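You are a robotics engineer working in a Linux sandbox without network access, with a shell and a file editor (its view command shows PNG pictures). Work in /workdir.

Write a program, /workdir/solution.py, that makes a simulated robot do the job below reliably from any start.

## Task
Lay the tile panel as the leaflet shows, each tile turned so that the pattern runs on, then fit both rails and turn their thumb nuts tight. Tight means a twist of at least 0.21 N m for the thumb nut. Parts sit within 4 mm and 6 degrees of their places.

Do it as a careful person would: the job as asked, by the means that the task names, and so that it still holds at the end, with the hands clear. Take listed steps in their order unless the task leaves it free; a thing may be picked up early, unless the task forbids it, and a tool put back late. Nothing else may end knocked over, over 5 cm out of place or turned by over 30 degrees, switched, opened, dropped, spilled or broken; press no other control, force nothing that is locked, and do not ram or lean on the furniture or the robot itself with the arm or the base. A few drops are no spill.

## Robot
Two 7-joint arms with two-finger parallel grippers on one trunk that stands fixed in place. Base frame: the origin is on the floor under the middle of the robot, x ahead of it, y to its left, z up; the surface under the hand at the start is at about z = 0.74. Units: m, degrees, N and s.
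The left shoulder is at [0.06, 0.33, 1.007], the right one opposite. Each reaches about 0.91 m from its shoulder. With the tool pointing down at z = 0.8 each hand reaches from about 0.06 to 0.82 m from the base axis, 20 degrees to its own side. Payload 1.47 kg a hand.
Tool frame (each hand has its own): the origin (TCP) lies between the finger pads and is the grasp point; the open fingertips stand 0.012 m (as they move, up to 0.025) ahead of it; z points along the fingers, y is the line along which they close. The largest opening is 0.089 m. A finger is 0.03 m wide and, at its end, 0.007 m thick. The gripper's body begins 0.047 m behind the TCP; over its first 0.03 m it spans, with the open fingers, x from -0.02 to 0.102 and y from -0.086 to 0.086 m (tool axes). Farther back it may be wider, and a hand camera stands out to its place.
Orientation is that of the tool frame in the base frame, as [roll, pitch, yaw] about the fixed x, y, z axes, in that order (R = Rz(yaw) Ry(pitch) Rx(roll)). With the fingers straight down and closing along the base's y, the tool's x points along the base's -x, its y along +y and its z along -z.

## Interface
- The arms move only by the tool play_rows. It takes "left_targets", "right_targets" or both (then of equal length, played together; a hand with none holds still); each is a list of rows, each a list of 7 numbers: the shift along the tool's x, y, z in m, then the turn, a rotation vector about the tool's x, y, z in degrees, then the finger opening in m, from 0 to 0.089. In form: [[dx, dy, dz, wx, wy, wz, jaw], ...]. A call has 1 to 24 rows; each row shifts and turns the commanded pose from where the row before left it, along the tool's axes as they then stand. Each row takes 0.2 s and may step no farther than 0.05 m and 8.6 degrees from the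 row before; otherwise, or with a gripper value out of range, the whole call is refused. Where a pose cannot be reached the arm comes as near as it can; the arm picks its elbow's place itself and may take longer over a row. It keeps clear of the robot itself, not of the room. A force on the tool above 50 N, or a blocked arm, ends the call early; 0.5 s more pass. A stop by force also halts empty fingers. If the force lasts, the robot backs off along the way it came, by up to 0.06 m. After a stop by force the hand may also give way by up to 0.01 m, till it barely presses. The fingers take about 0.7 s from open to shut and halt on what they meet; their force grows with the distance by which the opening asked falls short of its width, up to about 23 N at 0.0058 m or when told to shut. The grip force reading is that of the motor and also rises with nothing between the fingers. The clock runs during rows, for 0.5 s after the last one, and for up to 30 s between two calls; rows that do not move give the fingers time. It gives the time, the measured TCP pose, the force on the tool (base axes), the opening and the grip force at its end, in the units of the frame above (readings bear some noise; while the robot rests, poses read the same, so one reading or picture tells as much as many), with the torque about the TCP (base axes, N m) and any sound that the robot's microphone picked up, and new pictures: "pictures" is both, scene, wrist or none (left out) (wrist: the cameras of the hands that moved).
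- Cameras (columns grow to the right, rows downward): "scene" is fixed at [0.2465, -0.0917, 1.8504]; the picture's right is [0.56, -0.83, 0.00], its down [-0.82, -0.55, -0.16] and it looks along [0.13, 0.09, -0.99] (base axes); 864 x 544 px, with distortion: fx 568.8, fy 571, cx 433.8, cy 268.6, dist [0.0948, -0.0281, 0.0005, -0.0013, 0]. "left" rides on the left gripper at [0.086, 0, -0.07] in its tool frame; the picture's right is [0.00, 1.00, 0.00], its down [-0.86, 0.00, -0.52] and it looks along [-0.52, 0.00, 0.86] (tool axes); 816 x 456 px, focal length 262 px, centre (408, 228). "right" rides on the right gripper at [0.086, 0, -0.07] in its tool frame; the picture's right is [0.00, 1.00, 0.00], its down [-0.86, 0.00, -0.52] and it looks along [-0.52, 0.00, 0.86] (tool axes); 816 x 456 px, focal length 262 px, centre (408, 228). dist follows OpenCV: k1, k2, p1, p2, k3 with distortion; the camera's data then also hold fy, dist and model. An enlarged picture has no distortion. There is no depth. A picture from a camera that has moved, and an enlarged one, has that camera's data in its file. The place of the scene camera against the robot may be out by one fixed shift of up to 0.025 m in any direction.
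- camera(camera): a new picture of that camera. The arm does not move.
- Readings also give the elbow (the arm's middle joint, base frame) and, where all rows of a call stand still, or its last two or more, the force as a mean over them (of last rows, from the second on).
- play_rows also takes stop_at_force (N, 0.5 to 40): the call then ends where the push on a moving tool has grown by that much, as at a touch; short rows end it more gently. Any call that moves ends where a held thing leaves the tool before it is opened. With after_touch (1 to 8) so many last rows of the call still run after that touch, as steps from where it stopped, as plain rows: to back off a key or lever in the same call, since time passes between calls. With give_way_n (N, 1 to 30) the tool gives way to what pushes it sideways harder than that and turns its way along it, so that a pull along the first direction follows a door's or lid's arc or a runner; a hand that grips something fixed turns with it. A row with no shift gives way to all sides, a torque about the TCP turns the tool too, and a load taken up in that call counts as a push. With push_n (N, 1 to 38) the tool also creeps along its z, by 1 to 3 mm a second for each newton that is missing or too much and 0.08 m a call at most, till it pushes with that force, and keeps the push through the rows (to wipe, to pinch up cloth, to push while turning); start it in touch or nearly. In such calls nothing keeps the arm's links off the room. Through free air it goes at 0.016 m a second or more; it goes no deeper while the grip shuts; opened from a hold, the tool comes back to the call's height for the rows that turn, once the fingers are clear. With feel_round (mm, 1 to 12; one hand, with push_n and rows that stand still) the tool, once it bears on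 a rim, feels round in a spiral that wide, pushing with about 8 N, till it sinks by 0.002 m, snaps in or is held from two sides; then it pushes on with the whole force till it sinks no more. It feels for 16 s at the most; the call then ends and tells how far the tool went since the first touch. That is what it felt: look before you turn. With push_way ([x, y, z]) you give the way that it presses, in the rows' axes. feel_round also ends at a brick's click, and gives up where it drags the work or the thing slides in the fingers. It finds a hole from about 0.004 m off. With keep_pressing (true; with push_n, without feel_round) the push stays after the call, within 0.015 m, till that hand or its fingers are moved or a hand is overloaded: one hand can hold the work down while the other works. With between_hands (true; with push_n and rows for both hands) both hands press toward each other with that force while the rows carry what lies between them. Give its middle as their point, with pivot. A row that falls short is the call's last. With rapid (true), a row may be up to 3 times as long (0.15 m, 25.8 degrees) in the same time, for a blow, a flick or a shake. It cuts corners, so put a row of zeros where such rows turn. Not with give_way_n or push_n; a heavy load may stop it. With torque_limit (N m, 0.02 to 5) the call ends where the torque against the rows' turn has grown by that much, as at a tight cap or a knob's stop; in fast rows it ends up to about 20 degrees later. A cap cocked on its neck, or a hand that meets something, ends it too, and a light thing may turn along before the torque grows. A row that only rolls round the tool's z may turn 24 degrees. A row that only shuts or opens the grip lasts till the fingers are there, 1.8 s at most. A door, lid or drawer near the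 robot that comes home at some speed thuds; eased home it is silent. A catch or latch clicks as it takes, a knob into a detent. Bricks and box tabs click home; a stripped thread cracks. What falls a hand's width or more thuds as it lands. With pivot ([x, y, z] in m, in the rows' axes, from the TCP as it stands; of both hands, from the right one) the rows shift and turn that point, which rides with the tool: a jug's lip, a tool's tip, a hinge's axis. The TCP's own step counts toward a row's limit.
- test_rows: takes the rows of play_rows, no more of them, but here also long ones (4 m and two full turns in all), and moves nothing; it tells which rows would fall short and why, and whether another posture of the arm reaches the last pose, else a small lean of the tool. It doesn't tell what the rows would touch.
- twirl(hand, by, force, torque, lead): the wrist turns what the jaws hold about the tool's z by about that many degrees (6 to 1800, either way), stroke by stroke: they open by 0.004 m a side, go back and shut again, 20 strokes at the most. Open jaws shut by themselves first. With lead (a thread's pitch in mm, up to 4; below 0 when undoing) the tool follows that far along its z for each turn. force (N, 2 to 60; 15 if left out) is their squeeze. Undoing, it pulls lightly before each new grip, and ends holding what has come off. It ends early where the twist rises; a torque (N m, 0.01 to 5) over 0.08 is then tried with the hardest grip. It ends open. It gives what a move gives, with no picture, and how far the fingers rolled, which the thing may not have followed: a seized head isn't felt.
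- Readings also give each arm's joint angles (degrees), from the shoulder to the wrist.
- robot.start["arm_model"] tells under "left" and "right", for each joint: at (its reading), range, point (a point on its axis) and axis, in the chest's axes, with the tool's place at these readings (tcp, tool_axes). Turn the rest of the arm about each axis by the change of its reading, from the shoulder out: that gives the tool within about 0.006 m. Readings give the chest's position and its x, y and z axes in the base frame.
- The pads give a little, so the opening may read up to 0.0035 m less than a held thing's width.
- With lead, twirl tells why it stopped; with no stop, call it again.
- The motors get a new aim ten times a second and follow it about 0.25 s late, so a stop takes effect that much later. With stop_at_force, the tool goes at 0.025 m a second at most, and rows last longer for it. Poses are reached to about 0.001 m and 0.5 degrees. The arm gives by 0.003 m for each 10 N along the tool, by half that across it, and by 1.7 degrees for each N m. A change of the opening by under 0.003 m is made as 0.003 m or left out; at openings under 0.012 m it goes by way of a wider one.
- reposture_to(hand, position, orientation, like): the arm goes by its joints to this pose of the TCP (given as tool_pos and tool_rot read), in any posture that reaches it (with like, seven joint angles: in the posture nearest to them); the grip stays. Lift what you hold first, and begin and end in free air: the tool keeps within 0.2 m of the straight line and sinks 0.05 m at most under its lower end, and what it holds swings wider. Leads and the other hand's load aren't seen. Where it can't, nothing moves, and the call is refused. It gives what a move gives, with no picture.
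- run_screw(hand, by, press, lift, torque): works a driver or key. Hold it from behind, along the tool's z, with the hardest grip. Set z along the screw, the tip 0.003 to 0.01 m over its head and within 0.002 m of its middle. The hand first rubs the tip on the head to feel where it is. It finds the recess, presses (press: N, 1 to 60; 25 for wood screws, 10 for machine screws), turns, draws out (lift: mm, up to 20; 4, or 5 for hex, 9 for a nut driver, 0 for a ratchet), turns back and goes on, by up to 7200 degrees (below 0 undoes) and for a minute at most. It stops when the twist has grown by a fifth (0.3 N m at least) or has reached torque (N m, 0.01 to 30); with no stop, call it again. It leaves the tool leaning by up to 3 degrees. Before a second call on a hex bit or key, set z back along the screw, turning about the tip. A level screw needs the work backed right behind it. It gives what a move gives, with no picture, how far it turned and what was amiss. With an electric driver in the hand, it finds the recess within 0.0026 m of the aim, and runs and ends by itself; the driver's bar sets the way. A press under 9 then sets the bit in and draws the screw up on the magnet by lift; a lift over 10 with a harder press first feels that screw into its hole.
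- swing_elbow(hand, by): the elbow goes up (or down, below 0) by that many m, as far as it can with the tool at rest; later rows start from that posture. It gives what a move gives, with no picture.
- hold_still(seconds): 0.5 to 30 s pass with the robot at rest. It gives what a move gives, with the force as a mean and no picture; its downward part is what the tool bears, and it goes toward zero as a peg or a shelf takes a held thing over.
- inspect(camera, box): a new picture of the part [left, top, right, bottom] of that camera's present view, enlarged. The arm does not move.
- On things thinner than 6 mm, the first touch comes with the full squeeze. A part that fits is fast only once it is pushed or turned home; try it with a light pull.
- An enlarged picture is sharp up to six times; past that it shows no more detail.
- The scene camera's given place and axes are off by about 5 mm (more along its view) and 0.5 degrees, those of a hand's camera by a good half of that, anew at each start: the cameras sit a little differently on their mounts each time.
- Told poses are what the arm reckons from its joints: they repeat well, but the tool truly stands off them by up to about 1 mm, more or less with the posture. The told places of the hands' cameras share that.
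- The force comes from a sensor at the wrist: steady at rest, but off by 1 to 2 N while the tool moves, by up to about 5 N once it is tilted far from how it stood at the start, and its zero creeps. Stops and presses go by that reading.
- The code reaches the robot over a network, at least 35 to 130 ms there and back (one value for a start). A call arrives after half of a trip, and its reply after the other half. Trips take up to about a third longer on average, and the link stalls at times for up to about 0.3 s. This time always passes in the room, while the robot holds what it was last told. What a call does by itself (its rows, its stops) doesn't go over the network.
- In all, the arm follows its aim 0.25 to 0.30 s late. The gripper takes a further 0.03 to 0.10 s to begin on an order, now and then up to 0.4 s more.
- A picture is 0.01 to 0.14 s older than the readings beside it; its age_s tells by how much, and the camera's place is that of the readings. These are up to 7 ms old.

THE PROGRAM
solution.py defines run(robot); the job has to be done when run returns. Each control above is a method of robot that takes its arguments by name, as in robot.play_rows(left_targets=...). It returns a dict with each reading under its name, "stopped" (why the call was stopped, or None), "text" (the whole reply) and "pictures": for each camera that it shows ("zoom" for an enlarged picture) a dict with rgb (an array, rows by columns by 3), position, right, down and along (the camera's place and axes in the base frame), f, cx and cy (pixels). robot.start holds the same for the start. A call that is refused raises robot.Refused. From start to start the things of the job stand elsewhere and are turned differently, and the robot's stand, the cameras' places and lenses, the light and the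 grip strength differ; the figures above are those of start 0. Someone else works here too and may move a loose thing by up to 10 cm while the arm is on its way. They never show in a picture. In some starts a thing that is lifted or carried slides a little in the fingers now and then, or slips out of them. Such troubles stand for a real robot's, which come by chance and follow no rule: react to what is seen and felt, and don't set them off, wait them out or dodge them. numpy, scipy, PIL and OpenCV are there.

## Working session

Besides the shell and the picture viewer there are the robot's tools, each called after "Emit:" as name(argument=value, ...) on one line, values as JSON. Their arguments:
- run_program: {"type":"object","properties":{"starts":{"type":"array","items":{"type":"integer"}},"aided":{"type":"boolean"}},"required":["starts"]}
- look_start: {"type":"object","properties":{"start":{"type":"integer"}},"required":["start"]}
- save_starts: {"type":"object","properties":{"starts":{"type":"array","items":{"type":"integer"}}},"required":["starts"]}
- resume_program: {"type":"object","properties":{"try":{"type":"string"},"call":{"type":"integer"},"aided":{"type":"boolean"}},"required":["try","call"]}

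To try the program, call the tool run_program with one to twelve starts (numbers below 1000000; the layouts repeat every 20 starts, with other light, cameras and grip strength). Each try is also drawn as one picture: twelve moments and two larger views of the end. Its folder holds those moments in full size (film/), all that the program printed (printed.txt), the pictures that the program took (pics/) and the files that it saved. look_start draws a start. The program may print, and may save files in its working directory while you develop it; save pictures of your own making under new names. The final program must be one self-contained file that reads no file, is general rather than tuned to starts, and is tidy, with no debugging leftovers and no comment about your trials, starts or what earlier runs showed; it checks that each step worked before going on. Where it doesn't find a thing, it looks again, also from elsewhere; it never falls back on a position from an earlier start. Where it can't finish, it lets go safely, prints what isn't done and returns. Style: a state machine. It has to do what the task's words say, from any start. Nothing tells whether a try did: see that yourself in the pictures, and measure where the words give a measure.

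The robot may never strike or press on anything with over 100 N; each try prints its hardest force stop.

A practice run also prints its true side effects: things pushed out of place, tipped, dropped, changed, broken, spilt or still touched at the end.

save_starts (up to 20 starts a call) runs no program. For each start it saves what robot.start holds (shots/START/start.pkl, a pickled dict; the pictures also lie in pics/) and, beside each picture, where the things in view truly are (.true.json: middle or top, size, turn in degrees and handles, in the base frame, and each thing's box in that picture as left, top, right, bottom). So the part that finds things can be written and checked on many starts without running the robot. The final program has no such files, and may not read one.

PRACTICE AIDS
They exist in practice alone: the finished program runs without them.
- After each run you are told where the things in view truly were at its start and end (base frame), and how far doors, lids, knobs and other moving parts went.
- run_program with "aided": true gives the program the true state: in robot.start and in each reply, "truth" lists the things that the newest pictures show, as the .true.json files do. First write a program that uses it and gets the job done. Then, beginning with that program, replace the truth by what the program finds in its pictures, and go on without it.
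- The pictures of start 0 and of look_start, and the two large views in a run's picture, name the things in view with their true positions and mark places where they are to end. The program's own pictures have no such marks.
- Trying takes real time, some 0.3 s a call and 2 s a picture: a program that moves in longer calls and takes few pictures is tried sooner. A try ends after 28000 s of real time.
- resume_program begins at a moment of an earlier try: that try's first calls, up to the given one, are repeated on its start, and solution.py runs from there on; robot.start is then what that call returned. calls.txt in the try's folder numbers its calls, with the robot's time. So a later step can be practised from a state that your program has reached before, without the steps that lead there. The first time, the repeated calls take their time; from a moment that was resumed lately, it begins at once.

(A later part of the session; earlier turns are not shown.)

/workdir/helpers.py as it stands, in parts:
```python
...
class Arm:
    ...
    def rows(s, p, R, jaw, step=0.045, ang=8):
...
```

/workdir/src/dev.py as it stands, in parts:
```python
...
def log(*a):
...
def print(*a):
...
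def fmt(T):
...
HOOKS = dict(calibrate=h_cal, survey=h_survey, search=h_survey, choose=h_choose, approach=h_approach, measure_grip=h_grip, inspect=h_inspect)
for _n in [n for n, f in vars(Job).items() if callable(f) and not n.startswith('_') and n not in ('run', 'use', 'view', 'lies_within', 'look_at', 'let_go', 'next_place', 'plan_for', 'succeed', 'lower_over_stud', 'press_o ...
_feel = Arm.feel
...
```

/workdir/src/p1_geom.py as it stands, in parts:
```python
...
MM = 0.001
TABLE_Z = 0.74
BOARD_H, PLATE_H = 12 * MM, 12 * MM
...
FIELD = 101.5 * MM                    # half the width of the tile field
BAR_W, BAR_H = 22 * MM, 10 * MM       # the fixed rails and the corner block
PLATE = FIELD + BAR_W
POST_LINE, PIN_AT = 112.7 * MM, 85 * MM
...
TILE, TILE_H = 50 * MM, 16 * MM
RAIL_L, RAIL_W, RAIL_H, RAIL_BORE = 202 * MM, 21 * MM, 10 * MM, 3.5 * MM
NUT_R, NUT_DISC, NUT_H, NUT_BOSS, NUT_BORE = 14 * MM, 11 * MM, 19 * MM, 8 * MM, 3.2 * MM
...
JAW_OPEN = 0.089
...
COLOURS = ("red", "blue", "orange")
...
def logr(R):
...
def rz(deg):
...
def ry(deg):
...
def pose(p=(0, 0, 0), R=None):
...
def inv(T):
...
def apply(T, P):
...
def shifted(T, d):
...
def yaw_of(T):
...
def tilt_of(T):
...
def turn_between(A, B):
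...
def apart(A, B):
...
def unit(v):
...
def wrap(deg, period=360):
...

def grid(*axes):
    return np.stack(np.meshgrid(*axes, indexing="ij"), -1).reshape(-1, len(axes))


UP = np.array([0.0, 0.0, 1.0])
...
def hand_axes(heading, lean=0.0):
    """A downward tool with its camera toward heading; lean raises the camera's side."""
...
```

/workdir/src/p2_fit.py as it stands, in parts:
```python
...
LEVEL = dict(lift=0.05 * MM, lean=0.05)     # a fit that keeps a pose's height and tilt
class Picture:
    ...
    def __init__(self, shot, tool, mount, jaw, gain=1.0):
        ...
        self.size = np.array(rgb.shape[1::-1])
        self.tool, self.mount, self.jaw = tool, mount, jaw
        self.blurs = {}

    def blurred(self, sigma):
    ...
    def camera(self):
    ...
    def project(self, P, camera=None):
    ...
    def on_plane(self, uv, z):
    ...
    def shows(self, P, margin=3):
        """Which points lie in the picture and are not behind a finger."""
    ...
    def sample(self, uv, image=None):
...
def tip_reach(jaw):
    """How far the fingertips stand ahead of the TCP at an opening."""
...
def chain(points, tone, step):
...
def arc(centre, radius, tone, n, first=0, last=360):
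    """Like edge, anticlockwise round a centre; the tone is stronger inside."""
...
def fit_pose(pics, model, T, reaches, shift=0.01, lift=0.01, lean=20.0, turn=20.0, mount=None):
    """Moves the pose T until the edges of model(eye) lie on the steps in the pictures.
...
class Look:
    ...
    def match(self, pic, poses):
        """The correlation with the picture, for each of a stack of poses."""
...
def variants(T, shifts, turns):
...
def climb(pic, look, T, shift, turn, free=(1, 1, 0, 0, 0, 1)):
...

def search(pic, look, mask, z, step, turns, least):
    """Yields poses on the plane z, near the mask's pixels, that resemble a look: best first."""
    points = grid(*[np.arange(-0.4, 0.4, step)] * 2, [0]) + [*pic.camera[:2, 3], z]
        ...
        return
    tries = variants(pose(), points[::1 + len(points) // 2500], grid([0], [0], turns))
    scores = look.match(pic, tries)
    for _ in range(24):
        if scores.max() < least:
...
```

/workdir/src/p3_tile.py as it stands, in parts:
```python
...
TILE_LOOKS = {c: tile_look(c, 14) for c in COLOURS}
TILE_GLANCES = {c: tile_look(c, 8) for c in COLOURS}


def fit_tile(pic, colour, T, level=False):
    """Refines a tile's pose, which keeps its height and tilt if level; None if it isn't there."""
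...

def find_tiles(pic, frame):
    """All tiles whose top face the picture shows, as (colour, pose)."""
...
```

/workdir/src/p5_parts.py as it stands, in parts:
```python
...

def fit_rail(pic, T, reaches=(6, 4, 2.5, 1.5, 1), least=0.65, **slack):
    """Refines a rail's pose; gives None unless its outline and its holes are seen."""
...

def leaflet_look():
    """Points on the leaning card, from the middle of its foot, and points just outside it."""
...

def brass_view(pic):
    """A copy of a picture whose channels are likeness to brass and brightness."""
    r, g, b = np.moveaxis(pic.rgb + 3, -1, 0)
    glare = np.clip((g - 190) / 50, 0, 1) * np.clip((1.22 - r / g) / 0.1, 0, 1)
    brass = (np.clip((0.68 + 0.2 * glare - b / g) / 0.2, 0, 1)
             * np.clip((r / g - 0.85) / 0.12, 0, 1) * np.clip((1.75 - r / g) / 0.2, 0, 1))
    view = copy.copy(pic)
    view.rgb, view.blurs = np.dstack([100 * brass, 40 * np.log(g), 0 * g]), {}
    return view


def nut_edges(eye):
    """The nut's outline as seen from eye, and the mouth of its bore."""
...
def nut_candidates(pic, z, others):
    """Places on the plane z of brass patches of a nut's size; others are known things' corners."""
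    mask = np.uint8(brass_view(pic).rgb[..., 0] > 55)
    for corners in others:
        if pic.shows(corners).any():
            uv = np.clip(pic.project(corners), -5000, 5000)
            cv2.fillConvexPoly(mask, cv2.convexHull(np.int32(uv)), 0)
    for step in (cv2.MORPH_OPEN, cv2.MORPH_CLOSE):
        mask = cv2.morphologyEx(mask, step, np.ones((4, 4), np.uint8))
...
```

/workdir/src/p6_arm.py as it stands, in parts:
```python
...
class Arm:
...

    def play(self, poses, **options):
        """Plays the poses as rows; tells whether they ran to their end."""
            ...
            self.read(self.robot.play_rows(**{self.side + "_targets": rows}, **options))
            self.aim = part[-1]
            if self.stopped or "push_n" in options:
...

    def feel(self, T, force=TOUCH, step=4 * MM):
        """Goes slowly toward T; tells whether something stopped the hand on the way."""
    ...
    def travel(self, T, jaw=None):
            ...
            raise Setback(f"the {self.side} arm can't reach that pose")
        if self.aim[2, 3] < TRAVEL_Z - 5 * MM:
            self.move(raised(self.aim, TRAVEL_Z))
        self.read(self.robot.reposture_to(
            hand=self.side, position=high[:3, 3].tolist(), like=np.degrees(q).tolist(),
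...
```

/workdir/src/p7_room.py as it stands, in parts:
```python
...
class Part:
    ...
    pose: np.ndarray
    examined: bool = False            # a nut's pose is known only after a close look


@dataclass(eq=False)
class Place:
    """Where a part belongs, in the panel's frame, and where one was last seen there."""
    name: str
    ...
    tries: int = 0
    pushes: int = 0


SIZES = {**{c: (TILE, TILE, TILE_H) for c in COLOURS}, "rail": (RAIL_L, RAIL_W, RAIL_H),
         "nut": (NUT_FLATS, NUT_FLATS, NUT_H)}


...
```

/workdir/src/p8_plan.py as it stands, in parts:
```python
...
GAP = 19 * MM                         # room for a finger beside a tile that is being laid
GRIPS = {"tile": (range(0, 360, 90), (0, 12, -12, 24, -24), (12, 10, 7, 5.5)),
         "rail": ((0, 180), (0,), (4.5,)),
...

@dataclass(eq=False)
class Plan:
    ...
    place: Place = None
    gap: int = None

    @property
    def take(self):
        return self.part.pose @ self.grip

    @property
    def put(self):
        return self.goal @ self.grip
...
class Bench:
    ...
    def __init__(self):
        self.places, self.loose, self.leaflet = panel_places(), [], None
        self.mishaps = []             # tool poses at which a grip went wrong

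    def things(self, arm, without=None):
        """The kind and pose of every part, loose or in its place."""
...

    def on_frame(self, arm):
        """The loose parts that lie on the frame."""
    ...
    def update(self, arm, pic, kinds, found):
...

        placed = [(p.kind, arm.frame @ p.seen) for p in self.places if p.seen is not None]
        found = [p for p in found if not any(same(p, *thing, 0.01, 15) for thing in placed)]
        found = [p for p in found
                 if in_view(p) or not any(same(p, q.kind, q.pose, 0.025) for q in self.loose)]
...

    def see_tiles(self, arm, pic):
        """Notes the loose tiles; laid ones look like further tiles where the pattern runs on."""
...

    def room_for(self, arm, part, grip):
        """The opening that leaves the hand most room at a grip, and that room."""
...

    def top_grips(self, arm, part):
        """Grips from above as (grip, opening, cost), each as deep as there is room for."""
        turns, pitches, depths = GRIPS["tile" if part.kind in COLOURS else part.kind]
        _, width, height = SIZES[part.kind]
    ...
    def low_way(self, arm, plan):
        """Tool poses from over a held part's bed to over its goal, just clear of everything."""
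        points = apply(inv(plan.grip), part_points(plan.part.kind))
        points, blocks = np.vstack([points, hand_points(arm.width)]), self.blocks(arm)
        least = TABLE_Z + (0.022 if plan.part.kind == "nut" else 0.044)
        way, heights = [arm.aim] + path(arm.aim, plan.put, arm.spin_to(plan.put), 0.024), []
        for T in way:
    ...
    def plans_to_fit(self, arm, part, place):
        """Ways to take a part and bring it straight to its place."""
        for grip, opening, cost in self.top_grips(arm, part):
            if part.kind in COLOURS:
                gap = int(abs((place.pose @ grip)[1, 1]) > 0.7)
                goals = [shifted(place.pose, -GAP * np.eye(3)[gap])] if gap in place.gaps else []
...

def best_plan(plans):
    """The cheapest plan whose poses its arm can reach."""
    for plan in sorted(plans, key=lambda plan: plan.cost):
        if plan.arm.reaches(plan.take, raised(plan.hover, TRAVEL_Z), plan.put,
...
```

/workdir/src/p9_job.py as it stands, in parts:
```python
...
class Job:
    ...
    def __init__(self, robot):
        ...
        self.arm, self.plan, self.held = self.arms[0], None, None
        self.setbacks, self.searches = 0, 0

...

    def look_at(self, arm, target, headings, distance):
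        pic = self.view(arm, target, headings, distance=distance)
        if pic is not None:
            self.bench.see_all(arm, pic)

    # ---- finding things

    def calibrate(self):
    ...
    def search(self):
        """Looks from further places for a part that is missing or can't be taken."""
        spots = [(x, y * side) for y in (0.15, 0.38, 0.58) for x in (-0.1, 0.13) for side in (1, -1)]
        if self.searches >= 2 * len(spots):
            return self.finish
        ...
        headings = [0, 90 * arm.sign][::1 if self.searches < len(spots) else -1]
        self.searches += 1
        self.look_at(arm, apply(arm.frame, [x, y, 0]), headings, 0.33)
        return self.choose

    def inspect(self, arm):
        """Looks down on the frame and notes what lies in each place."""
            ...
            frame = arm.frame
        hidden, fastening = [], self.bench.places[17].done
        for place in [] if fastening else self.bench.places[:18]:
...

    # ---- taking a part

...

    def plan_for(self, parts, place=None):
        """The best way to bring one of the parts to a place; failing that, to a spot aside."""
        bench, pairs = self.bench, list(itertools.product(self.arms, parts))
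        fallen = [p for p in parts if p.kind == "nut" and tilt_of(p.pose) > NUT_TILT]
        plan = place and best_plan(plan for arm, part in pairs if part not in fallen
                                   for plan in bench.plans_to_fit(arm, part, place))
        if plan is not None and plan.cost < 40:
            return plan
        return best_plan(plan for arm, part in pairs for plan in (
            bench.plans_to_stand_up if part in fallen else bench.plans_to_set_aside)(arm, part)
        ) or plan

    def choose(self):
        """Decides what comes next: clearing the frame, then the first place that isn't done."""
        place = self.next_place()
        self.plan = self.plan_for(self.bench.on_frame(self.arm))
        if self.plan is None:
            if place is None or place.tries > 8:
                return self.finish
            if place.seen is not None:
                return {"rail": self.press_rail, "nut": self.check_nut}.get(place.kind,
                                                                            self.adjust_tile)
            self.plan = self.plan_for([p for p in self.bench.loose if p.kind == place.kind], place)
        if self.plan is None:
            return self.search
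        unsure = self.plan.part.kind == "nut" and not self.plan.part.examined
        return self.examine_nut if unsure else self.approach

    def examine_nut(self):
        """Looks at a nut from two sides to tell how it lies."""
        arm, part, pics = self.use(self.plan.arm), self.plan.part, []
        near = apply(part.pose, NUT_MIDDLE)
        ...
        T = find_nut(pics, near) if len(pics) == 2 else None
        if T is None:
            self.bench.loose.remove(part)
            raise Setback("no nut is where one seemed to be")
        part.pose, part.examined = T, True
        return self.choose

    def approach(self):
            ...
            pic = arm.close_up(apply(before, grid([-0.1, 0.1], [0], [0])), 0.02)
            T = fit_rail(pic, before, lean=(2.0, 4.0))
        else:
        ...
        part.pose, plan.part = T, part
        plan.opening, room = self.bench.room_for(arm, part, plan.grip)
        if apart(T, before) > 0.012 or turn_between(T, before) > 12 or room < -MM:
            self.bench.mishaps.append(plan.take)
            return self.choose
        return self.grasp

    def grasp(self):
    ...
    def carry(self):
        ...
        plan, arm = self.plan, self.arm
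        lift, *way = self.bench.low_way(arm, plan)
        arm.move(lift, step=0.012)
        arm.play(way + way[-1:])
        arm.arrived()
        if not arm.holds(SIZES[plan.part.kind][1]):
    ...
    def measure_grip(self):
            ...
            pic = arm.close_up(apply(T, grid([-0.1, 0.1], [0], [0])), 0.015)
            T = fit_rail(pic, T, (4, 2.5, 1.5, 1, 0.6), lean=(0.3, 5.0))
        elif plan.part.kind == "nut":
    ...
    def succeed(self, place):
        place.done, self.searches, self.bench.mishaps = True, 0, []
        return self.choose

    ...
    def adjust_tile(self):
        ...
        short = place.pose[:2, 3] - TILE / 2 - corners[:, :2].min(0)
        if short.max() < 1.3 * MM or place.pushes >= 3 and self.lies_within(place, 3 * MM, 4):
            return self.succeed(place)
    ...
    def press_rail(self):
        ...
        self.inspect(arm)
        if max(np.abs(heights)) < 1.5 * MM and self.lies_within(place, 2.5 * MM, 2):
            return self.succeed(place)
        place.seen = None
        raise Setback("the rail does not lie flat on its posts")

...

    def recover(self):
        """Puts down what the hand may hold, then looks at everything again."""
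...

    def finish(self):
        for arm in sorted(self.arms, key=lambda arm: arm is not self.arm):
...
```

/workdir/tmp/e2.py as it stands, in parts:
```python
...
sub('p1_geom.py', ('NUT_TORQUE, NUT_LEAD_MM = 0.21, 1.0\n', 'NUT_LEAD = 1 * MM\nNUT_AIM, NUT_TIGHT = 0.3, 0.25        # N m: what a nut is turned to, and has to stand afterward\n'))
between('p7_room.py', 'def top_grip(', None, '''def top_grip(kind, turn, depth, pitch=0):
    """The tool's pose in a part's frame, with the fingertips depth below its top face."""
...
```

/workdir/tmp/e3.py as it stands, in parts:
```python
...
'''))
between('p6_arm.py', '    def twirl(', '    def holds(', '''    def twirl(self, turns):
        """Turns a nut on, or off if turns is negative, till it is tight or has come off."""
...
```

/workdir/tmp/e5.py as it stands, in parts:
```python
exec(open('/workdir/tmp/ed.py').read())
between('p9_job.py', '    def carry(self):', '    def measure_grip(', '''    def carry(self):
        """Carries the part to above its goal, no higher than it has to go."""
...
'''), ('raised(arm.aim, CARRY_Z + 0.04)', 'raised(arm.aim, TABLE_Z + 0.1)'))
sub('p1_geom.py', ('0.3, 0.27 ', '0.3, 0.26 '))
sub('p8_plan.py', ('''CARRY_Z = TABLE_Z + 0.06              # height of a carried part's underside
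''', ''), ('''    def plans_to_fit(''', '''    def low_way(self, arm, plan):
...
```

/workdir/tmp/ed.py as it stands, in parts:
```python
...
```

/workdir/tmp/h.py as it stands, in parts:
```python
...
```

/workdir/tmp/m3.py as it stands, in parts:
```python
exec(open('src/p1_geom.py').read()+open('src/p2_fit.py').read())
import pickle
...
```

```bash
cd /workdir && cp -r src tmp/src_019 && python - <<'E'
exec(open('tmp/ed.py').read())
sub('p2_fit.py',
("""        self.tool, self.mount, self.jaw = tool, mount, jaw
        self.blurs = {}
""","""        self.tool, self.mount, self.jaw, self.gain = tool, mount, jaw, gain
        self.blurs = {}

    def recoloured(self, rgb):
        view = copy.copy(self)
        view.rgb, view.blurs = np.float32(rgb), {}
        return view

    def blanked(self, mask, things):
        \"\"\"A mask without what the things cover; each is given by its corners.\"\"\"
        mask = np.uint8(mask)
        for corners in things:
            if self.shows(np.vstack([corners, corners.mean(0)])).any():
                uv = np.clip(self.project(corners), -5000, 5000)
                cv2.fillConvexPoly(mask, cv2.convexHull(np.int32(uv)), 0)
        return mask
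"""),
("""def search(pic, look, mask, z, step, turns, least):
    \"\"\"Yields poses on the plane z, near the mask's pixels, that resemble a look: best first.\"\"\"""",
"""def search(pic, look, mask, z, step, turns, least, most=24):
    \"\"\"Yields poses on the plane z, on the mask's pixels, that resemble a look: best first.\"\"\""""),
("""    tries = variants(pose(), points[::1 + len(points) // 2500], grid([0], [0], turns))
    scores = look.match(pic, tries)
    for _ in range(24):""","""    tries = variants(pose(), points[::1 + len(points) * len(turns) // 90000], turns)
    scores = look.match(pic, tries)
    for _ in range(most):"""))
sub('p1_geom.py',("""def grid(*axes):""","""def ramp(x, zero, one):
    return np.clip((x - zero) / (one - zero), 0, 1)


def grid(*axes):"""))
between('p5_parts.py','def fit_rail','def leaflet_look','''def wood_view(pic):
    """A picture in which top faces of pale wood stand out, whatever they lie on."""
    r, g, b = np.moveaxis(pic.rgb + 4, -1, 0)
    wood = (ramp(b / g, 0.52, 0.6) * ramp(b / g, 0.78, 0.73)
            * ramp(r / g, 0.98, 1.03) * ramp(r / g, 1.38, 1.31) * ramp(g, 45, 70))
    window = 1 + int(0.012 * pic.f / (pic.camera[2, 3] - TABLE_Z))
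    brightest = cv2.dilate(g * wood, np.ones((window, window), np.uint8))
    wood *= np.minimum(g / (brightest + 1), 1) ** 2
    return pic.recoloured(PAINT["board"]
                          + wood[..., None] * np.subtract(PAINT["wood"], PAINT["board"]))


def fit_rail(views, T, reaches=(6, 4, 2.5, 1.5, 1), **slack):
    """A rail's pose from the first of the views that shows its outline and holes, or None."""
    for view in views:
        U, agree, _ = fit_pose([view], lambda eye: RAIL_EDGES, T, np.array(reaches) * MM, **slack)
        holes = apply(U, grid([-PIN_AT, 0, PIN_AT], [0], [0]))
        holes = holes[view.shows(holes)][:, None]
        if agree < 0.65 or len(holes) < 2:
            continue
        inner, outer = (
            view.sample(view.project(holes + arc((0, 0), r, UP, 12)[:, :3] @ U[:3, :3].T))
            [..., :2].mean((1, 2)) for r in (RAIL_BORE - MM, RAIL_BORE + 2.5 * MM))
        if np.all(inner < 0.88 * outer):
            return U
    return None


def find_rails(pic, frame, guesses, others):
    """The rails that a picture shows; others are the corners of wood that is no loose rail."""
    view, found, z = wood_view(pic), [], frame[2, 3] - PLATE_H + RAIL_H
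    mask = pic.blanked(view.blurred(1.5)[..., 1] > 140, others)
    turns = grid([0], [0], np.arange(0, 180, 5))
    for T in itertools.chain(guesses, search(view, RAIL_LOOK, mask, z, 6 * MM, turns, 0.5)):
        middle = pic.on_plane(pic.project(T[:3, 3]), z)
        if any(np.all(np.abs(apply(inv(U), pic.on_plane(pic.project(middle), U[2, 3])))[:2]
                      < (0.15, 0.015)) for U in found):
            continue
        T = climb(view, RAIL_LOOK, T, 4 * MM, 2, (1, 1, 1, 0, 0, 1))[0]
        T = fit_rail([pic, view], T, lean=(0.5, 8.0))
        if T is None or abs(T[2, 3] - z) > 0.05:
            continue
        level = resting(pic, T, frame, RAIL_H)
        if level is not None and tilt_of(T) < 3.5 and abs(level[2, 3] - T[2, 3]) < 6 * MM:
            level = fit_rail([pic, view], level, (1.5, 1), **LEVEL)
            T = T if level is None else level
        found.append(T)
    return found


''')
between('p5_parts.py','def brass_view','def nut_edges','''def brass_view(pic):
    """A picture whose channels are likeness to brass and brightness."""
    r, g, b = np.moveaxis(pic.rgb + 3, -1, 0)
    glare = ramp(g, 190, 240) * ramp(r / g, 1.22, 1.12)
    clipped = ramp((pic.rgb / pic.gain)[..., 0], 243, 252)
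    brass = (ramp(b / g - 0.2 * glare, 0.68, 0.48) * ramp(r / g, 0.85, 0.97)
             * ramp(r / g + 0.13 * clipped, 1.47, 1.37))
    return pic.recoloured(np.dstack([100 * brass, 40 * np.log(g), 0 * g]))


''')
sub('p5_parts.py',("""    mask = np.uint8(brass_view(pic).rgb[..., 0] > 55)
    for corners in others:
        if pic.shows(corners).any():
            uv = np.clip(pic.project(corners), -5000, 5000)
            cv2.fillConvexPoly(mask, cv2.convexHull(np.int32(uv)), 0)
""","""    mask = pic.blanked(brass_view(pic).rgb[..., 0] > 55, others)
"""))
between('p3_tile.py','def find_tiles',None,'''def find_tiles(pic, frame, guesses, others):
    """The tiles whose top face the picture shows, as (colour, pose).

    The guesses are tried first.  Paint that is left over, outside the corners of the other
    things, is searched for tiles that lean steeply.
    """
    found, z = [], frame[2, 3] - PLATE_H + TILE_H
    window = int(0.04 * pic.f / (pic.camera[2, 3] - z))

    def hunt(colour, mask, turns, most):
        mask = cv2.blur(np.float32(mask), (window, window)) > 0.16
        for T in search(pic, TILE_GLANCES[colour], mask, z, 4 * MM, turns, 0.45, most):
            add(colour, T)

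    def add(colour, T):
        if any(np.linalg.norm(pic.project(T[:3, 3]) - pic.project(U[:3, 3])) < 0.5 * window
               and c == colour for c, U in found):
            return
        T = fit_tile(pic, colour, T)
        if T is None or abs(T[2, 3] - z) > 0.06 or tilt_of(T) > 70:
            return
        level = resting(pic, T, frame, TILE_H)
        if level is not None and tilt_of(T) < 12:
            level = fit_tile(pic, colour, level, level=True)
            T = T if level is None else level
        if all(np.linalg.norm(T[:3, 3] - U[:3, 3]) > 0.014 for _, U in found):
            found.append((colour, T))

    masks = paint_masks(pic)
    for colour, mask in masks.items():
        hunt(colour, mask, grid([0], [0], np.arange(0, 360, 15)), 24)
    for guess in guesses:
        add(*guess)
    for colour, mask in masks.items():
        hunt(colour, pic.blanked(mask, others + [corners_of(*tile) for tile in found]), LEANING, 4)
    return found
''')
sub('p3_tile.py',("""TILE_GLANCES = {c: tile_look(c, 8) for c in COLOURS}
""","""TILE_GLANCES = {c: tile_look(c, 8) for c in COLOURS}
LEANING = np.degrees([logr(rz(bearing) @ ry(38) @ rz(turn))
                      for bearing, turn in grid(np.arange(0, 360, 45), np.arange(0, 360, 18))])
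"""),("    The guesses are tried first.  Paint that is left over, outside the corners of the other\n    things, is searched for tiles that lean steeply.","    Flat tiles are sought first, then the guesses are tried.  Paint that is left over, outside\n    the corners of the other things, is searched for tiles that lean steeply."))
E
cat > tmp/c4.py <<'E'
exec(open('tmp/h.py').read())
OLD={}
for f in sorted(glob.glob('tmp/src_019/p[1-7]*.py')): exec(open(f).read(),OLD)
for run in sys.argv[1:]:
    M,get=run_pics(run); no=nn=0; t=0
    ms=[m for m in M if m['frame'] is not None and m['tool'][2,3]>0.89]
    for m in ms[:8]+ms[-6:]:
        p=get(m['n']); F=m['frame']
        bar, whole, corner = [FIELD, PLATE], [-PLATE, PLATE], [-PLATE, -FIELD]
        others = [apply(F, grid(x, y, [-PLATE_H, BAR_H])) for x, y in ((bar, whole), (whole, bar), (corner, corner))]
        o=OLD['find_rails'](p,F); t0=time.time(); n=find_rails(p,F,[],others); t+=time.time()-t0
        no+=len(o); nn+=len(n)
        for a,b,s in ((o,n,'only old'),(n,o,'only new')):
            for T in a:
                if not any(apart(T,U)<0.004 for U in b): print('  ',run,m['n'],s,fmt(T))
    print(run,no,nn,'%.1f s'%t)
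E
python tmp/c4.py 020_start27 019_start0 019_start21 019_start22 019_start3 019_start24 019_start25 019_start26
```

```text
   020_start27 88 only new (467.8 409.4 749.8 y-1.5 t0.0)
   020_start27 101 only new (469.3 428.1 749.8 y-2.1 t0.0)
   020_start27 114 only new (470.4 446.7 749.8 y-1.3 t0.0)
   020_start27 127 only new (471.6 466.3 749.8 y-1.7 t0.0)
   020_start27 149 only new (474.3 500.5 749.8 y3.0 t0.0)
020_start27 7 12 0.9 s
   019_start0 593 only new (529.4 -112.5 773.7 y-0.1 t0.0)
   019_start0 688 only new (416.8 0.3 773.7 y90.2 t0.0)
019_start0 10 12 1.7 s
   019_start21 571 only new (528.6 -11.7 773.6 y0.1 t0.0)
   019_start21 683 only new (416.6 100.6 773.4 y90.5 t0.0)
   019_start21 688 only new (416.1 101.7 773.6 y90.4 t0.0)
019_start21 10 13 2.7 s
019_start22 7 7 0.9 s
   019_start3 79 only new (575.0 404.8 761.5 y163.4 t0.0)
   019_start3 592 only new (428.5 -13.0 773.5 y-0.1 t0.0)
019_start3 9 11 1.8 s
   019_start24 633 only new (477.5 -62.5 773.5 y0.0 t0.0)
   019_start24 662 only new (365.1 50.5 772.9 y89.8 t0.0)
019_start24 12 14 1.9 s
   019_start25 529 only new (528.8 -62.1 773.8 y-0.0 t0.0)
   019_start25 558 only new (415.2 49.3 773.3 y90.2 t0.0)
   019_start25 558 only new (528.4 -62.8 773.3 y0.0 t0.0)
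   019_start25 597 only new (416.5 49.8 773.3 y90.2 t0.0)
   019_start25 602 only new (529.8 -62.7 783.7 y-0.3 t2.6)
019_start25 9 14 2.4 s
   019_start26 597 only new (477.8 -113.8 773.7 y-0.2 t0.0)
   019_start26 626 only new (366.1 0.4 773.3 y89.8 t0.0)
   019_start26 626 only new (477.8 -113.7 773.3 y-0.3 t0.0)
019_start26 11 14 2.3 s
```

```bash
cd /workdir && python - <<'E'
import cv2,glob,numpy as np
ims=[cv2.resize(cv2.imread('runs/019_start%s/pics/000_scene.png'%r),None,fx=0.55,fy=0.55,interpolation=cv2.INTER_AREA) for r in ['0','21','22','3','24','25','26','27']]
cv2.imwrite('tmp/a.png',np.vstack([np.hstack(ims[i:i+4]) for i in (0,4)]))
E
```

```text
(no output)
```

View /workdir/tmp/a.png

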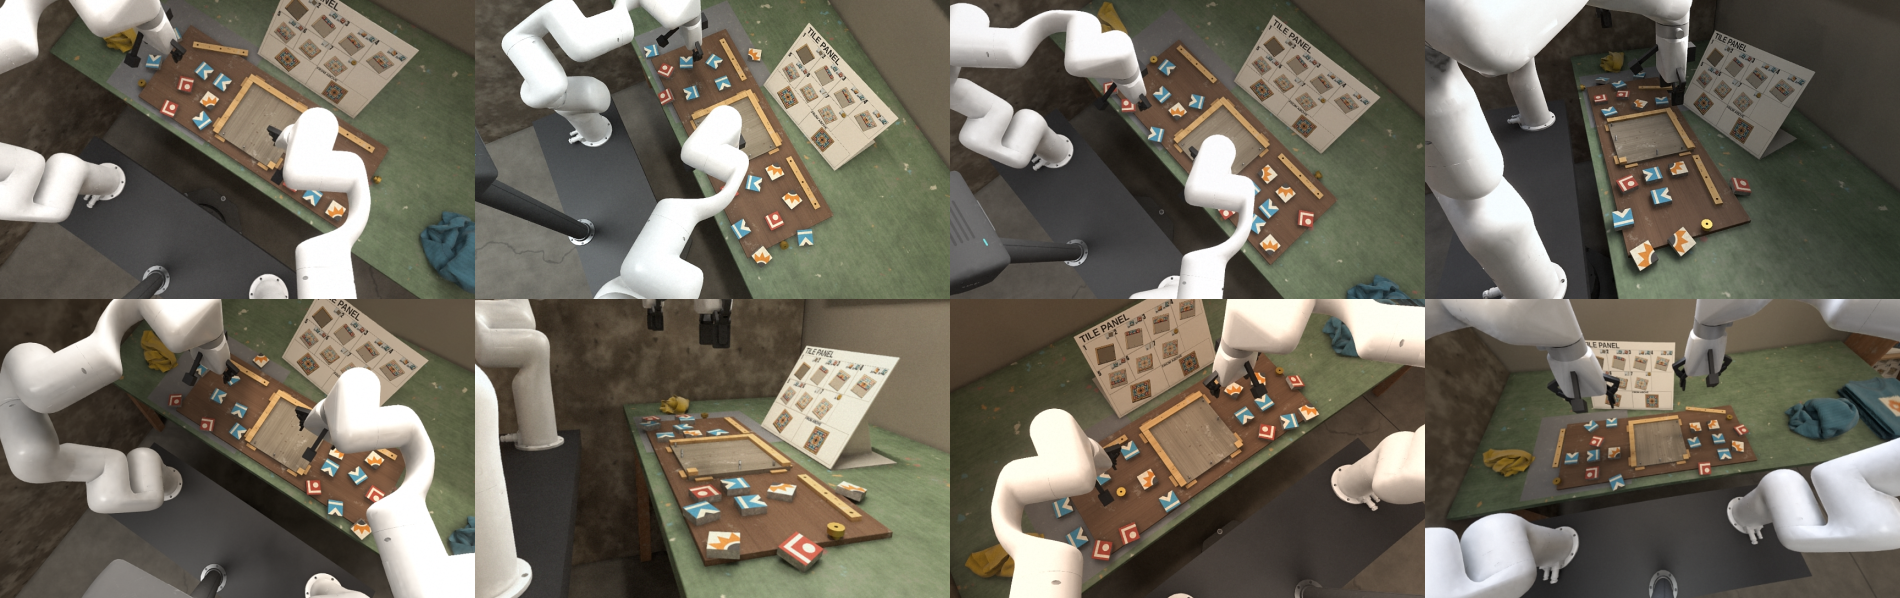

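```bash
cd /workdir && python - <<'E'
exec(open('tmp/ed.py').read())
# ---------------- arm
between('p6_arm.py','    def play(self','            self.aim = part[-1]','''    def rows(self, poses):
        steps = [inv(A) @ B for A, B in zip([self.aim] + poses, poses)]
        return {self.side + "_targets": [
            [*map(float, D[:3, 3]), *map(float, np.degrees(logr(D[:3, :3]))), self.jaw]
            for D in steps]}

    def could_play(self, poses):
        """Asks the robot whether the arm, as it now stands, would follow the poses."""
        some = [poses[i] for i in np.unique(np.linspace(0, len(poses) - 1, 24).astype(int))]
        return "fall short" not in self.robot.test_rows(**self.rows(some))["text"]

    def play(self, poses, **options):
        """Plays the poses as rows; tells whether they ran to their end."""
        self.parked = False
        for first in range(0, len(poses), 24):
            part = [self.aim] + poses[first:first + 24]
            self.read(self.robot.play_rows(**self.rows(part[1:]), **options))
''')
sub('p6_arm.py',("""    def feel(self, T, force""","""    def rise(self, z, step=0.04):
        \"\"\"Lifts the tool to z; an arm that is folded too far for that also goes outward.\"\"\"
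        away = unit((self.tool[:3, 3] - self.points[0]) * [1, 1, 0])
        for out in (0, 0.04, 0.04):
            if self.tool[2, 3] < z - 8 * MM:
                T = shifted(raised(self.aim, z), out * away)
                self.play(path(self.aim, T, step=step) + [T])
                self.aim = self.tool

    def feel(self, T, force"""),
("""        if self.aim[2, 3] < TRAVEL_Z - 5 * MM:
            self.move(raised(self.aim, TRAVEL_Z))
""","""        self.rise(TRAVEL_Z)
"""))
# ---------------- room
sub('p7_room.py',("""    examined: bool = False            # a nut's pose is known only after a close look
""","""    examined: bool = False            # a nut's pose is known only after a close look

    @property
    def fallen(self):
        return self.kind == "nut" and tilt_of(self.pose) > 20
"""))
# ---------------- plan
between('p8_plan.py','GRIPS = {','@dataclass','''GRIPS = {"tile": (range(0, 360, 90), (12, 10, 7, 5.5)),       # turns, and depths in mm
         "rail": ((0, 180), (4.5,)),
         "nut": (range(0, 360, 30), (9, 7, 5.5))}


''')
sub('p8_plan.py',("""    gap: int = None

""","""    gap: int = None
    way: list = None                  # the tool's poses during the carry

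    @property
    def dragged(self):
        return self.opening == 0

"""),
("""        self.mishaps = []             # tool poses at which a grip went wrong
""","""        self.mishaps = []             # tool poses at which a grip went wrong
        self.dismissed = []           # poses at which a close look showed no nut
"""))
between('p8_plan.py','    def see_tiles','    def room_for','''    def guesses(self, pic, kinds):
        return [(p.kind, p.pose) for p in self.loose
                if p.kind in kinds and pic.shows(p.pose[None, :3, 3]).all()]

    def see_tiles(self, arm, pic):
        """Notes the loose tiles; laid ones look like further tiles where the pattern runs on."""
        laid = self.placed(arm, COLOURS)
        blocks = [part_block(*tile) for tile in laid]

        def loose(colour, T):
            middle, sun = apply(T, [[0, 0, -TILE_H / 2], [-TILE / 2, -TILE / 2, 0]])
            sun = pic.on_plane(pic.project(sun), arm.frame[2, 3] + TILE_H)
            if colour == "orange" and self.places[5].done and apart(pose(sun), arm.frame) < 5 * MM:
                return False
            return not laid or clearance(middle[None], blocks) > 4 * MM

        wanted = {p.kind for p in self.places[:16] if p.seen is None}
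        tiles = find_tiles(pic, arm.frame, wanted, self.guesses(pic, wanted),
                           [corners_of(*tile) for tile in laid])
        self.update(arm, pic, COLOURS, [Part(*tile) for tile in tiles if loose(*tile)])

    def see_all(self, arm, pic, everywhere=False):
        """Notes all loose parts; with everywhere, nuts are also sought on top of other things."""
        self.see_tiles(arm, pic)
        bar, whole, corner = [FIELD, PLATE], [-PLATE, PLATE], [-PLATE, -FIELD]
        others = [apply(arm.frame, grid(x, y, [-PLATE_H, BAR_H]))
                  for x, y in ((bar, whole), (whole, bar), (corner, corner))]
        others += [corners_of(*rail) for rail in self.placed(arm, ["rail"])]
        rails = find_rails(pic, arm.frame, [T for _, T in self.guesses(pic, ["rail"])], others)
        self.update(arm, pic, ["rail"], [Part("rail", T) for T in rails])
        others += [corners_of(p.kind, p.pose) for p in self.loose if p.kind != "nut"]
        if not self.places[17].done:
            others += [corners_of(*tile) for tile in self.placed(arm, COLOURS)]
        others = [] if everywhere else others
        others += [corners_of(*nut) for nut in self.placed(arm, ["nut"])]
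        nuts = []
        for p in nut_candidates(pic, arm.frame[2, 3] - PLATE_H + NUT_H / 2, others):
            level = resting(pic, pose(p), arm.frame, NUT_H / 2)
            T = shifted(pose(p) if level is None else level, NUT_H / 2 * UP)
            if all(apart(T, U) > 0.012 for U in self.dismissed):
                nuts.append(Part("nut", T))
        self.update(arm, pic, ["nut"], nuts)

''')
between('p8_plan.py','    def things','    def on_frame','''    def placed(self, arm, kinds=SIZES):
        """The kind and pose of the parts that have been brought to their places."""
        return [(p.kind, arm.frame @ p.seen) for p in self.places
                if p.seen is not None and p.kind in kinds]

    def blocks(self, arm, without=None):
        things = [(p.kind, p.pose) for p in self.loose if p is not without] + self.placed(arm)
        return fixed_blocks(arm.frame, self.leaflet) + [part_block(*thing) for thing in things]

''')
sub('p8_plan.py',("""        placed = [(p.kind, arm.frame @ p.seen) for p in self.places if p.seen is not None]
        found = [p for p in found if not any(same(p, *thing, 0.01, 15) for thing in placed)]
""","""        found = [p for p in found if not any(same(p, *q, 0.01, 15) for q in self.placed(arm))]
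"""),
("""    def top_grips(self, arm, part):""","""    def top_grips(self, arm, part, pitches=(0, 12, -12, 24, -24)):"""),
("""        turns, pitches, depths = GRIPS""","""        turns, depths = GRIPS"""),
("""        points, blocks = np.vstack([points, hand_points(arm.width)]), self.blocks(arm)
""","""        points = np.vstack([points, hand_points(SIZES[plan.part.kind][1])])
        blocks = self.blocks(arm, plan.part)
"""),
("way, heights = [arm.aim] + path(arm.aim, plan.put,","way, heights = [plan.take] + path(plan.take, plan.put,"),
("from over a held part's bed","from over a part's bed"),
("""        for grip, opening, cost in self.top_grips(arm, part):
            if part.kind in COLOURS:
""","""        pitches = (0, 12, -12, 24) if part.kind in COLOURS else (0,)
        for grip, opening, cost in self.top_grips(arm, part, pitches):
            if part.kind in COLOURS:
"""))
between('p8_plan.py','\n\ndef best_plan',None,'''
    def grip_cost(self, arm, part, T):
        """The cost of the best grip on a part if it lay at T."""
        bench, moved = copy.copy(self), Part(part.kind, T)
        bench.loose = [moved if p is part else p for p in self.loose]
        grips = bench.side_grips(arm, moved) if part.fallen else bench.top_grips(arm, moved, (0,))
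        return min((grip[-1] for grip in grips), default=50)

    def plans_to_drag(self, arm, part):
        """Ways to slide a hemmed-in part, pressed from above, to where the fingers have room."""
        blocks, now = self.blocks(arm, part), self.grip_cost(arm, part, part.pose)
        points = apply(part.pose, part_points(part.kind)) + 1.5 * MM * UP
        least = min(0, clearance(points, blocks)) - 0.5 * MM
        top = np.append(points.mean(0)[:2], points[:, 2].max() + tip_reach(0))
        for length, bearing in grid([0.012, 0.024, 0.04], np.arange(0, 360, 30)) if now > 3 else ():
            shift = length * (arm.frame[:3, :3] @ rz(bearing))[:, 0]
            goal = shifted(part.pose, shift)
            here, there = (apply(inv(arm.frame), T[:3, 3]) for T in (part.pose, goal))
            if there[0] < min(here[0], -0.13) - MM or any(
                    clearance(points + share * shift, blocks) < least for share in (0.3, 0.6, 1)):
                continue
            cost = self.grip_cost(arm, part, goal)
            for heading in range(0, 360, 90) if cost < now - 3 else ():
                take = pose(top, hand_axes(yaw_of(part.pose) + heading))
                if clearance(apply(take, hand_points(0)), blocks) > -MM:
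                    yield Plan(arm, part, inv(part.pose) @ take, 0, goal,
                               30 + cost + 200 * length + self.strain(arm, take))


def best_plan(plans):
    """The cheapest plan that its arm can reach; an elbow folded nearly shut costs extra."""
    best = None
    for plan in sorted(plans, key=lambda plan: plan.cost):
        if best is not None and plan.cost >= best.cost:
            break
        postures = [plan.arm.posture(T) for T in (
            plan.take, raised(plan.hover, TRAVEL_Z), plan.put, raised(plan.put, TRAVEL_Z))]
        if all(q is not None for q in postures):
            plan.cost += max(0, np.degrees(max(q[3] for q in postures)) - 172)
            best = plan if best is None or plan.cost < best.cost else best
    return best
''')
sub('p3_tile.py',("def find_tiles(pic, frame, guesses, others):","def find_tiles(pic, frame, colours, guesses, others):"),
("The tiles whose top face the picture shows, as (colour, pose).","The tiles of those colours whose top face the picture shows, as (colour, pose)."),
("    masks = paint_masks(pic)\n","    masks = {colour: mask for colour, mask in paint_masks(pic).items() if colour in colours}\n"))
# ---------------- job
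sub('p9_job.py',("self.setbacks, self.searches = 0, 0","self.setbacks, self.searches, self.rounds = 0, 0, 0"),
("""    def look_at(self, arm, target, headings, distance):
        pic = self.view(arm, target, headings, distance=distance)
        if pic is not None:
            self.bench.see_all(arm, pic)
""","""    def look_at(self, arm, target, headings, distance, everywhere=False):
        pic = self.view(arm, target, headings, distance=distance)
        if pic is not None:
            self.bench.see_all(arm, pic, everywhere)
"""),
("""        self.searches += 1
        self.look_at(arm, apply(arm.frame, [x, y, 0]), headings, 0.33)
""","""        self.searches += 1
        if self.searches == len(spots):
            self.bench.dismissed = []
        self.look_at(arm, apply(arm.frame, [x, y, 0]), headings, 0.33, self.bench.places[17].done)
"""),
("""        spots = [(x, y * side) for y in (0.15, 0.38, 0.58) for x in (-0.1, 0.13) for side in (1, -1)]
""","""        spots = [(x, y * side) for y, x, side in grid((0.13, 0.38, 0.58), (-0.1, 0.13), (1, -1))]
"""))
between('p9_job.py','        hidden, fastening','    # ---- taking a part','''        hidden, tiles = [], [p for p in self.bench.places[:16] if p.tries]
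        for place in [] if self.bench.places[17].done else tiles:
            T = place.pose if place.seen is None else place.seen
            T = frame @ pose([*T[:2, 3], TILE_H], rz(yaw_of(T)))
            T = fit_tile(pic, place.kind, T, level=True)
            before, place.seen = place.seen, None if T is None else inv(frame) @ T
            if not place.holds_part(0.024, 10):
                place.seen = None
                hidden += [(place, before)] * place.done
        self.bench.see_all(arm, pic)
        for place, before in hidden:
            if not any(p.kind == place.kind and apart(p.pose, frame @ before) < 0.04
                       and p.pose[2, 3] < frame[2, 3] + TILE_H + 6 * MM for p in self.bench.loose):
                place.seen = before
        for place in tiles:
            place.done = place.done and place.holds_part(3.3 * MM, 4.5)

''')
sub('p7_room.py',("""    pushes: int = 0
""","""    pushes: int = 0

    def holds_part(self, distance, turn):
        return (self.seen is not None and apart(self.pose, self.seen) < distance
                and abs(wrap(yaw_of(self.seen) - yaw_of(self.pose))) < turn)
"""))
between('p9_job.py','    def plan_for','    def examine_nut','''    def plan_for(self, parts, place=None):
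        """The best way to bring one of the parts to a place, or else to a spot aside."""
        bench, pairs = self.bench, list(itertools.product(self.arms, parts))
        fit = place and best_plan(plan for arm, part in pairs if not part.fallen
                                  for plan in bench.plans_to_fit(arm, part, place))
        if fit is not None and fit.cost < 40:
            return fit
        aside = best_plan(plan for arm, part in pairs for plan in (
            bench.plans_to_stand_up if part.fallen else bench.plans_to_set_aside)(arm, part))
        if aside is not None and aside.cost < 40:
            return aside
        drag = best_plan(plan for arm, part in pairs for plan in bench.plans_to_drag(arm, part))
        return min(filter(None, (fit, aside, drag)), key=lambda plan: plan.cost, default=None)

    def choose(self):
        """Decides what comes next: clearing the frame, then the first place that isn't done."""
        place, self.rounds = self.next_place(), self.rounds + 1
        if place is None or place.tries > 8 or self.rounds > 80:
            return self.finish
        self.plan = self.plan_for(self.bench.on_frame(self.arm))
        if self.plan is None:
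            if place.seen is not None:
                return {"rail": self.press_rail, "nut": self.check_nut}.get(place.kind,
                                                                            self.adjust_tile)
            self.plan = self.plan_for([p for p in self.bench.loose if p.kind == place.kind], place)
        if self.plan is None:
            return self.search
        unsure = self.plan.part.kind == "nut" and not self.plan.part.examined
        return self.examine_nut if unsure else self.approach

''')
sub('p9_job.py',("""        if T is None:
            self.bench.loose.remove(part)
            raise Setback("no nut is where one seemed to be")
        part.pose, part.examined = T, True
""","""        if T is None:
            self.bench.loose.remove(part)
            self.bench.dismissed.append(part.pose)
            raise Setback("no nut is where one seemed to be")
        part.pose, part.examined = T, True
"""),
("T = fit_rail(pic, before, lean=(2.0, 4.0))","T = fit_rail([pic, wood_view(pic)], before, lean=(2.0, 4.0))"),
("T = fit_rail(pic, T, (4, 2.5, 1.5, 1, 0.6), lean=(0.3, 5.0))","T = fit_rail([pic, wood_view(pic)], T, (4, 2.5, 1.5, 1, 0.6), lean=(0.3, 5.0))"),
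("""        plan.opening, room = self.bench.room_for(arm, part, plan.grip)
        if apart(T, before) > 0.012 or turn_between(T, before) > 12 or room < -MM:
            self.bench.mishaps.append(plan.take)
            return self.choose
        return self.grasp
""","""        if apart(T, before) < 0.012 and turn_between(T, before) < 12:
            if plan.dragged:
                return self.drag
            plan.opening, room = self.bench.room_for(arm, part, plan.grip)
            plan.way = self.bench.low_way(arm, plan)
            if room > -MM and arm.could_play([plan.take, *plan.way, plan.put]):
                return self.grasp
        self.bench.mishaps.append(plan.take)
        return self.choose

    def drag(self):
        \"\"\"Slides the part along under the shut fingertips, then looks where it now lies.\"\"\"
        plan, arm = self.plan, self.arm
        shift = (plan.goal - plan.part.pose)[:3, 3] * [1, 1, 0]
        arm.move(backed(plan.take, 0.012), jaw=0)
        arm.grip(0)
        if not arm.feel(backed(plan.take, -0.02), 3.0):
            raise Setback("the fingers did not meet the part")
        end = shifted(arm.aim, shift + 5 * MM * unit(shift))
        arm.play(path(arm.aim, end, step=4 * MM), push_n=3)
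        self.bench.mishaps.append(plan.take)
        plan.part.pose = plan.goal
        self.look_again(arm, plan.goal)
        return self.choose
"""),
("""        lift, *way = self.bench.low_way(arm, plan)
        arm.move(lift, step=0.012)
        arm.play(way + way[-1:])
""","""        arm.move(plan.way[0], step=0.012)
        arm.play(plan.way[1:] + plan.way[-1:])
"""),
("""        place.done, self.searches, self.bench.mishaps = True, 0, []
""","""        place.done, self.searches, self.rounds = True, 0, 0
        self.bench.mishaps, self.bench.dismissed = [], []
"""),
("place.pushes >= 3 and self.lies_within(place, 3 * MM, 4)","place.pushes >= 3 and place.holds_part(3 * MM, 4)"),
("""        if max(np.abs(heights)) < 1.5 * MM and self.lies_within(place, 2.5 * MM, 2):
            return self.succeed(place)
        place.seen = None
""","""        if max(np.abs(heights)) < 1.5 * MM:
            place.seen = place.pose
            return self.succeed(place)
        place.pushes += 1
        if place.pushes < 2:
            return self.press_rail
        place.seen = None
"""),
("""    # ---- finding things
""","""    def look_again(self, arm, T):
        \"\"\"Looks at the surroundings of a pose after something has happened there.\"\"\"
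        x, y, _ = np.abs(apply(inv(arm.frame), T[:3, 3]))
        if max(x, y) > PLATE:
            self.look_at(arm, [*T[:2, 3], arm.frame[2, 3]], [90 * arm.sign, 0], 0.36)
        if y < PLATE + 0.1:
            self.inspect(arm)

    # ---- finding things
"""))
between('p9_job.py','    def recover','    def finish','''    def put_down(self, arm, part):
        """Lowers the held part onto a free spot or, if the arm can't get there, where it is."""
        arm.rise(TABLE_Z + 0.1, 0.015)
        spot = self.bench.free_spot(arm, part)
        for heading in (0, 180) if part.kind == "rail" else (90 * arm.sign, 0):
            above = pose([*spot[:2], arm.aim[2, 3]], hand_axes(heading))
            way = path(arm.aim, above, arm.spin_to(above), 0.03) if arm.reaches(above) else []
            if way and above[2, 3] > TABLE_Z + 0.08 and arm.could_play(way):
                arm.play(way + way[-1:])
                break
        arm.feel(shifted(arm.aim, (TABLE_Z + 0.015 - arm.aim[2, 3]) * UP))

    def recover(self):
        """Puts down what the hand may hold, then looks again where the setback was."""
        arm, held, where = self.arm, self.held, self.arm.tool
        arm.aim, self.held = arm.tool, None
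        if self.plan is not None:
            self.bench.mishaps += [self.plan.take, self.plan.put]
        self.plan = None
        if held is not None and arm.jaw == 0 and arm.width > 0.012:
            self.put_down(arm, held)
        last = arm.tool
        if arm.jaw == 0 and arm.width > 5 * MM:
            arm.grip(min(JAW_OPEN, arm.width + 0.012))
        arm.play(path(arm.aim, backed(arm.aim, 0.02), step=0.01))
        arm.rise(TRAVEL_Z, 0.02)
        if self.setbacks >= 60:
            return self.finish
        if any(other.frame is None for other in self.arms):
            return self.calibrate
        for T in [last] + [where] * bool(apart(last, where) > 0.05):
            self.look_again(arm, T)
        return self.choose

''')
sub('dev.py',("'lies_within', ","'look_again', "))
E
grep -n "NUT_TILT\|lies_within\|self.things" src/*.py; ./build.sh
cat > tmp/c5.py <<'E'
exec(open('tmp/h.py').read())
j=job_at('019_start27',690); t0=time.time(); print(j.choose().__name__, time.time()-t0); p=j.plan
print(p.arm.side,fmt(p.part.pose),fmt(p.goal),p.cost,p.dragged,fmt(p.take))
j=job_at('019_start3',617); t0=time.time(); print(j.choose().__name__, time.time()-t0); p=j.plan
print(p.arm.side,fmt(p.part.pose),fmt(p.goal),p.cost,p.dragged,fmt(p.take))
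E
python tmp/c5.py; ./lg.sh 019_start24 | grep -A14 "left the tool" | head -60
```

```text
2063 solution.py
approach 1.1553590297698975
left (466.4 389.4 749.8 y-1.7 t0.0) (466.4 401.4 749.8 y-1.7 t0.0) 36.57483889690448 True (466.4 389.4 776.2 y90.0 t180.0)
approach 2.6544301509857178
left (239.1 518.9 752.9 y178.5 t89.5) (388.4 382.7 771.9 y90.0 t14.5) 20.522462899842374 False (233.2 519.0 767.7 y178.5 t130.0)
 251.0    #163 stopped: stopped in row 4 (right hand): the held thing left the tool; the commanded pose is now the measured one
 251.0 !! Setback in carry: the right arm did not arrive: stopped in row 4 (right hand): the held thing left the tool; the commanded pose is now the measured one
 251.0 #163 recover right
 263.4    feel HIT off [0.2 0.1 5.3] F [-0.5 -0.3  1.2]
 268.9 plan right red (342.8 -129.6 767.5 y129.5 t0.0) -> the red tile in row 1, column 4 grip (0.0 0.0 11.1 y180.0 t0.0) open 66 cost 11.9 gap 0
 268.9 #171 approach right
 273.2   seen (343.8 -130.0 767.5 y129.5 t0.0)  open 66
 283.6   in hand (-0.03 -0.28 -0.42 | 0.12 0.02 -0.06) w 49.9 
 300.2 #192 inspect right
 306.4   panel 3:-0.3,1.0,0.2 loose 16
 306.4 plan left blue (449.0 359.5 766.9 y95.5 t0.0) -> the blue tile in row 2, column 1 grip (0.0 0.0 11.1 y0.0 t0.0) open 66 cost 11.0 gap 0
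 306.4 #196 approach right
 318.1   seen (449.9 358.9 766.9 y95.6 t0.0)  open 66
 325.7    #206 stopped: stopped in row 6 (left hand): the held thing left the tool; the commanded pose is now the measured one
 325.7 !! Setback in carry: the left arm did not arrive: stopped in row 6 (left hand): the held thing left the tool; the commanded pose is now the measured one
 325.7 #206 recover left
 330.7 #210 inspect left
 334.5   panel 3:-0.4,0.8,0.1 loose 15
 334.5 plan left blue (443.6 256.9 766.9 y6.6 t0.0) -> the blue tile in row 2, column 1 grip (0.0 0.0 11.1 y180.0 t0.0) open 66 cost 11.0 gap 0
 334.5 #213 approach left
 343.7   seen (444.4 257.1 766.9 y6.6 t0.0)  open 66
 346.1    feel HIT off [ 0.4  0.1 22.3] F [-0.9  0.4  1.8]
 346.1 !! Setback in grasp: a finger came down on something
 346.1 #218 recover left
 355.6 #222 inspect left
 359.5   panel 3:-0.2,0.8,0.1 loose 15
 359.5 plan left blue (443.6 257.5 766.9 y6.6 t0.0) -> the blue tile in row 2, column 1 grip (0.0 0.0 11.1 y90.0 t0.0) open 66 cost 11.3 gap 1
 359.5 #225 approach left
 365.7   seen (444.0 255.8 766.9 y6.5 t0.0)  open 66
--
 647.0    #409 stopped: stopped in row 5 (right hand): the held thing left the tool; the commanded pose is now the measured one
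 647.0 !! Setback in carry: the right arm did not arrive: stopped in row 5 (right hand): the held thing left the tool; the commanded pose is now the measured one
 647.0 #409 recover right
 654.5 plan right orange (326.5 -323.6 767.5 y-167.0 t0.0) -> the orange tile in row 3, column 3 grip (0.0 0.0 11.1 y90.0 t0.0) open 66 cost 10.4 gap 0
 654.5 #414 approach right
 658.0   seen (328.1 -324.4 767.5 y-167.1 t0.0)  open 66
 668.4   in hand (-0.19 -0.39 -0.02 | -0.40 -0.04 -0.30) w 49.9 
 673.8    feel HIT off [1.1 0.2 1.1] F [0.1 0.1 0.1]
 685.1 #435 inspect right
 690.4   panel 10:-0.4,-0.1,-0.2 loose 8
 690.4 plan right blue (437.7 -145.2 767.5 y-0.5 t0.0) -> the blue tile in row 3, column 4 grip (0.0 0.0 11.1 y0.0 t0.0) open 66 cost 11.5 gap 0
 690.4 #439 approach right
 695.5   seen (438.1 -144.7 767.5 y-0.4 t0.0)  open 66
 704.7   in hand (0.67 -0.15 -0.71 | 0.34 0.19 0.35) w 49.9 
 710.1    feel HIT off [ 0.4 -0.1  2. ] F [-0.1  0.   0.4]
 721.4 #460 inspect right
```

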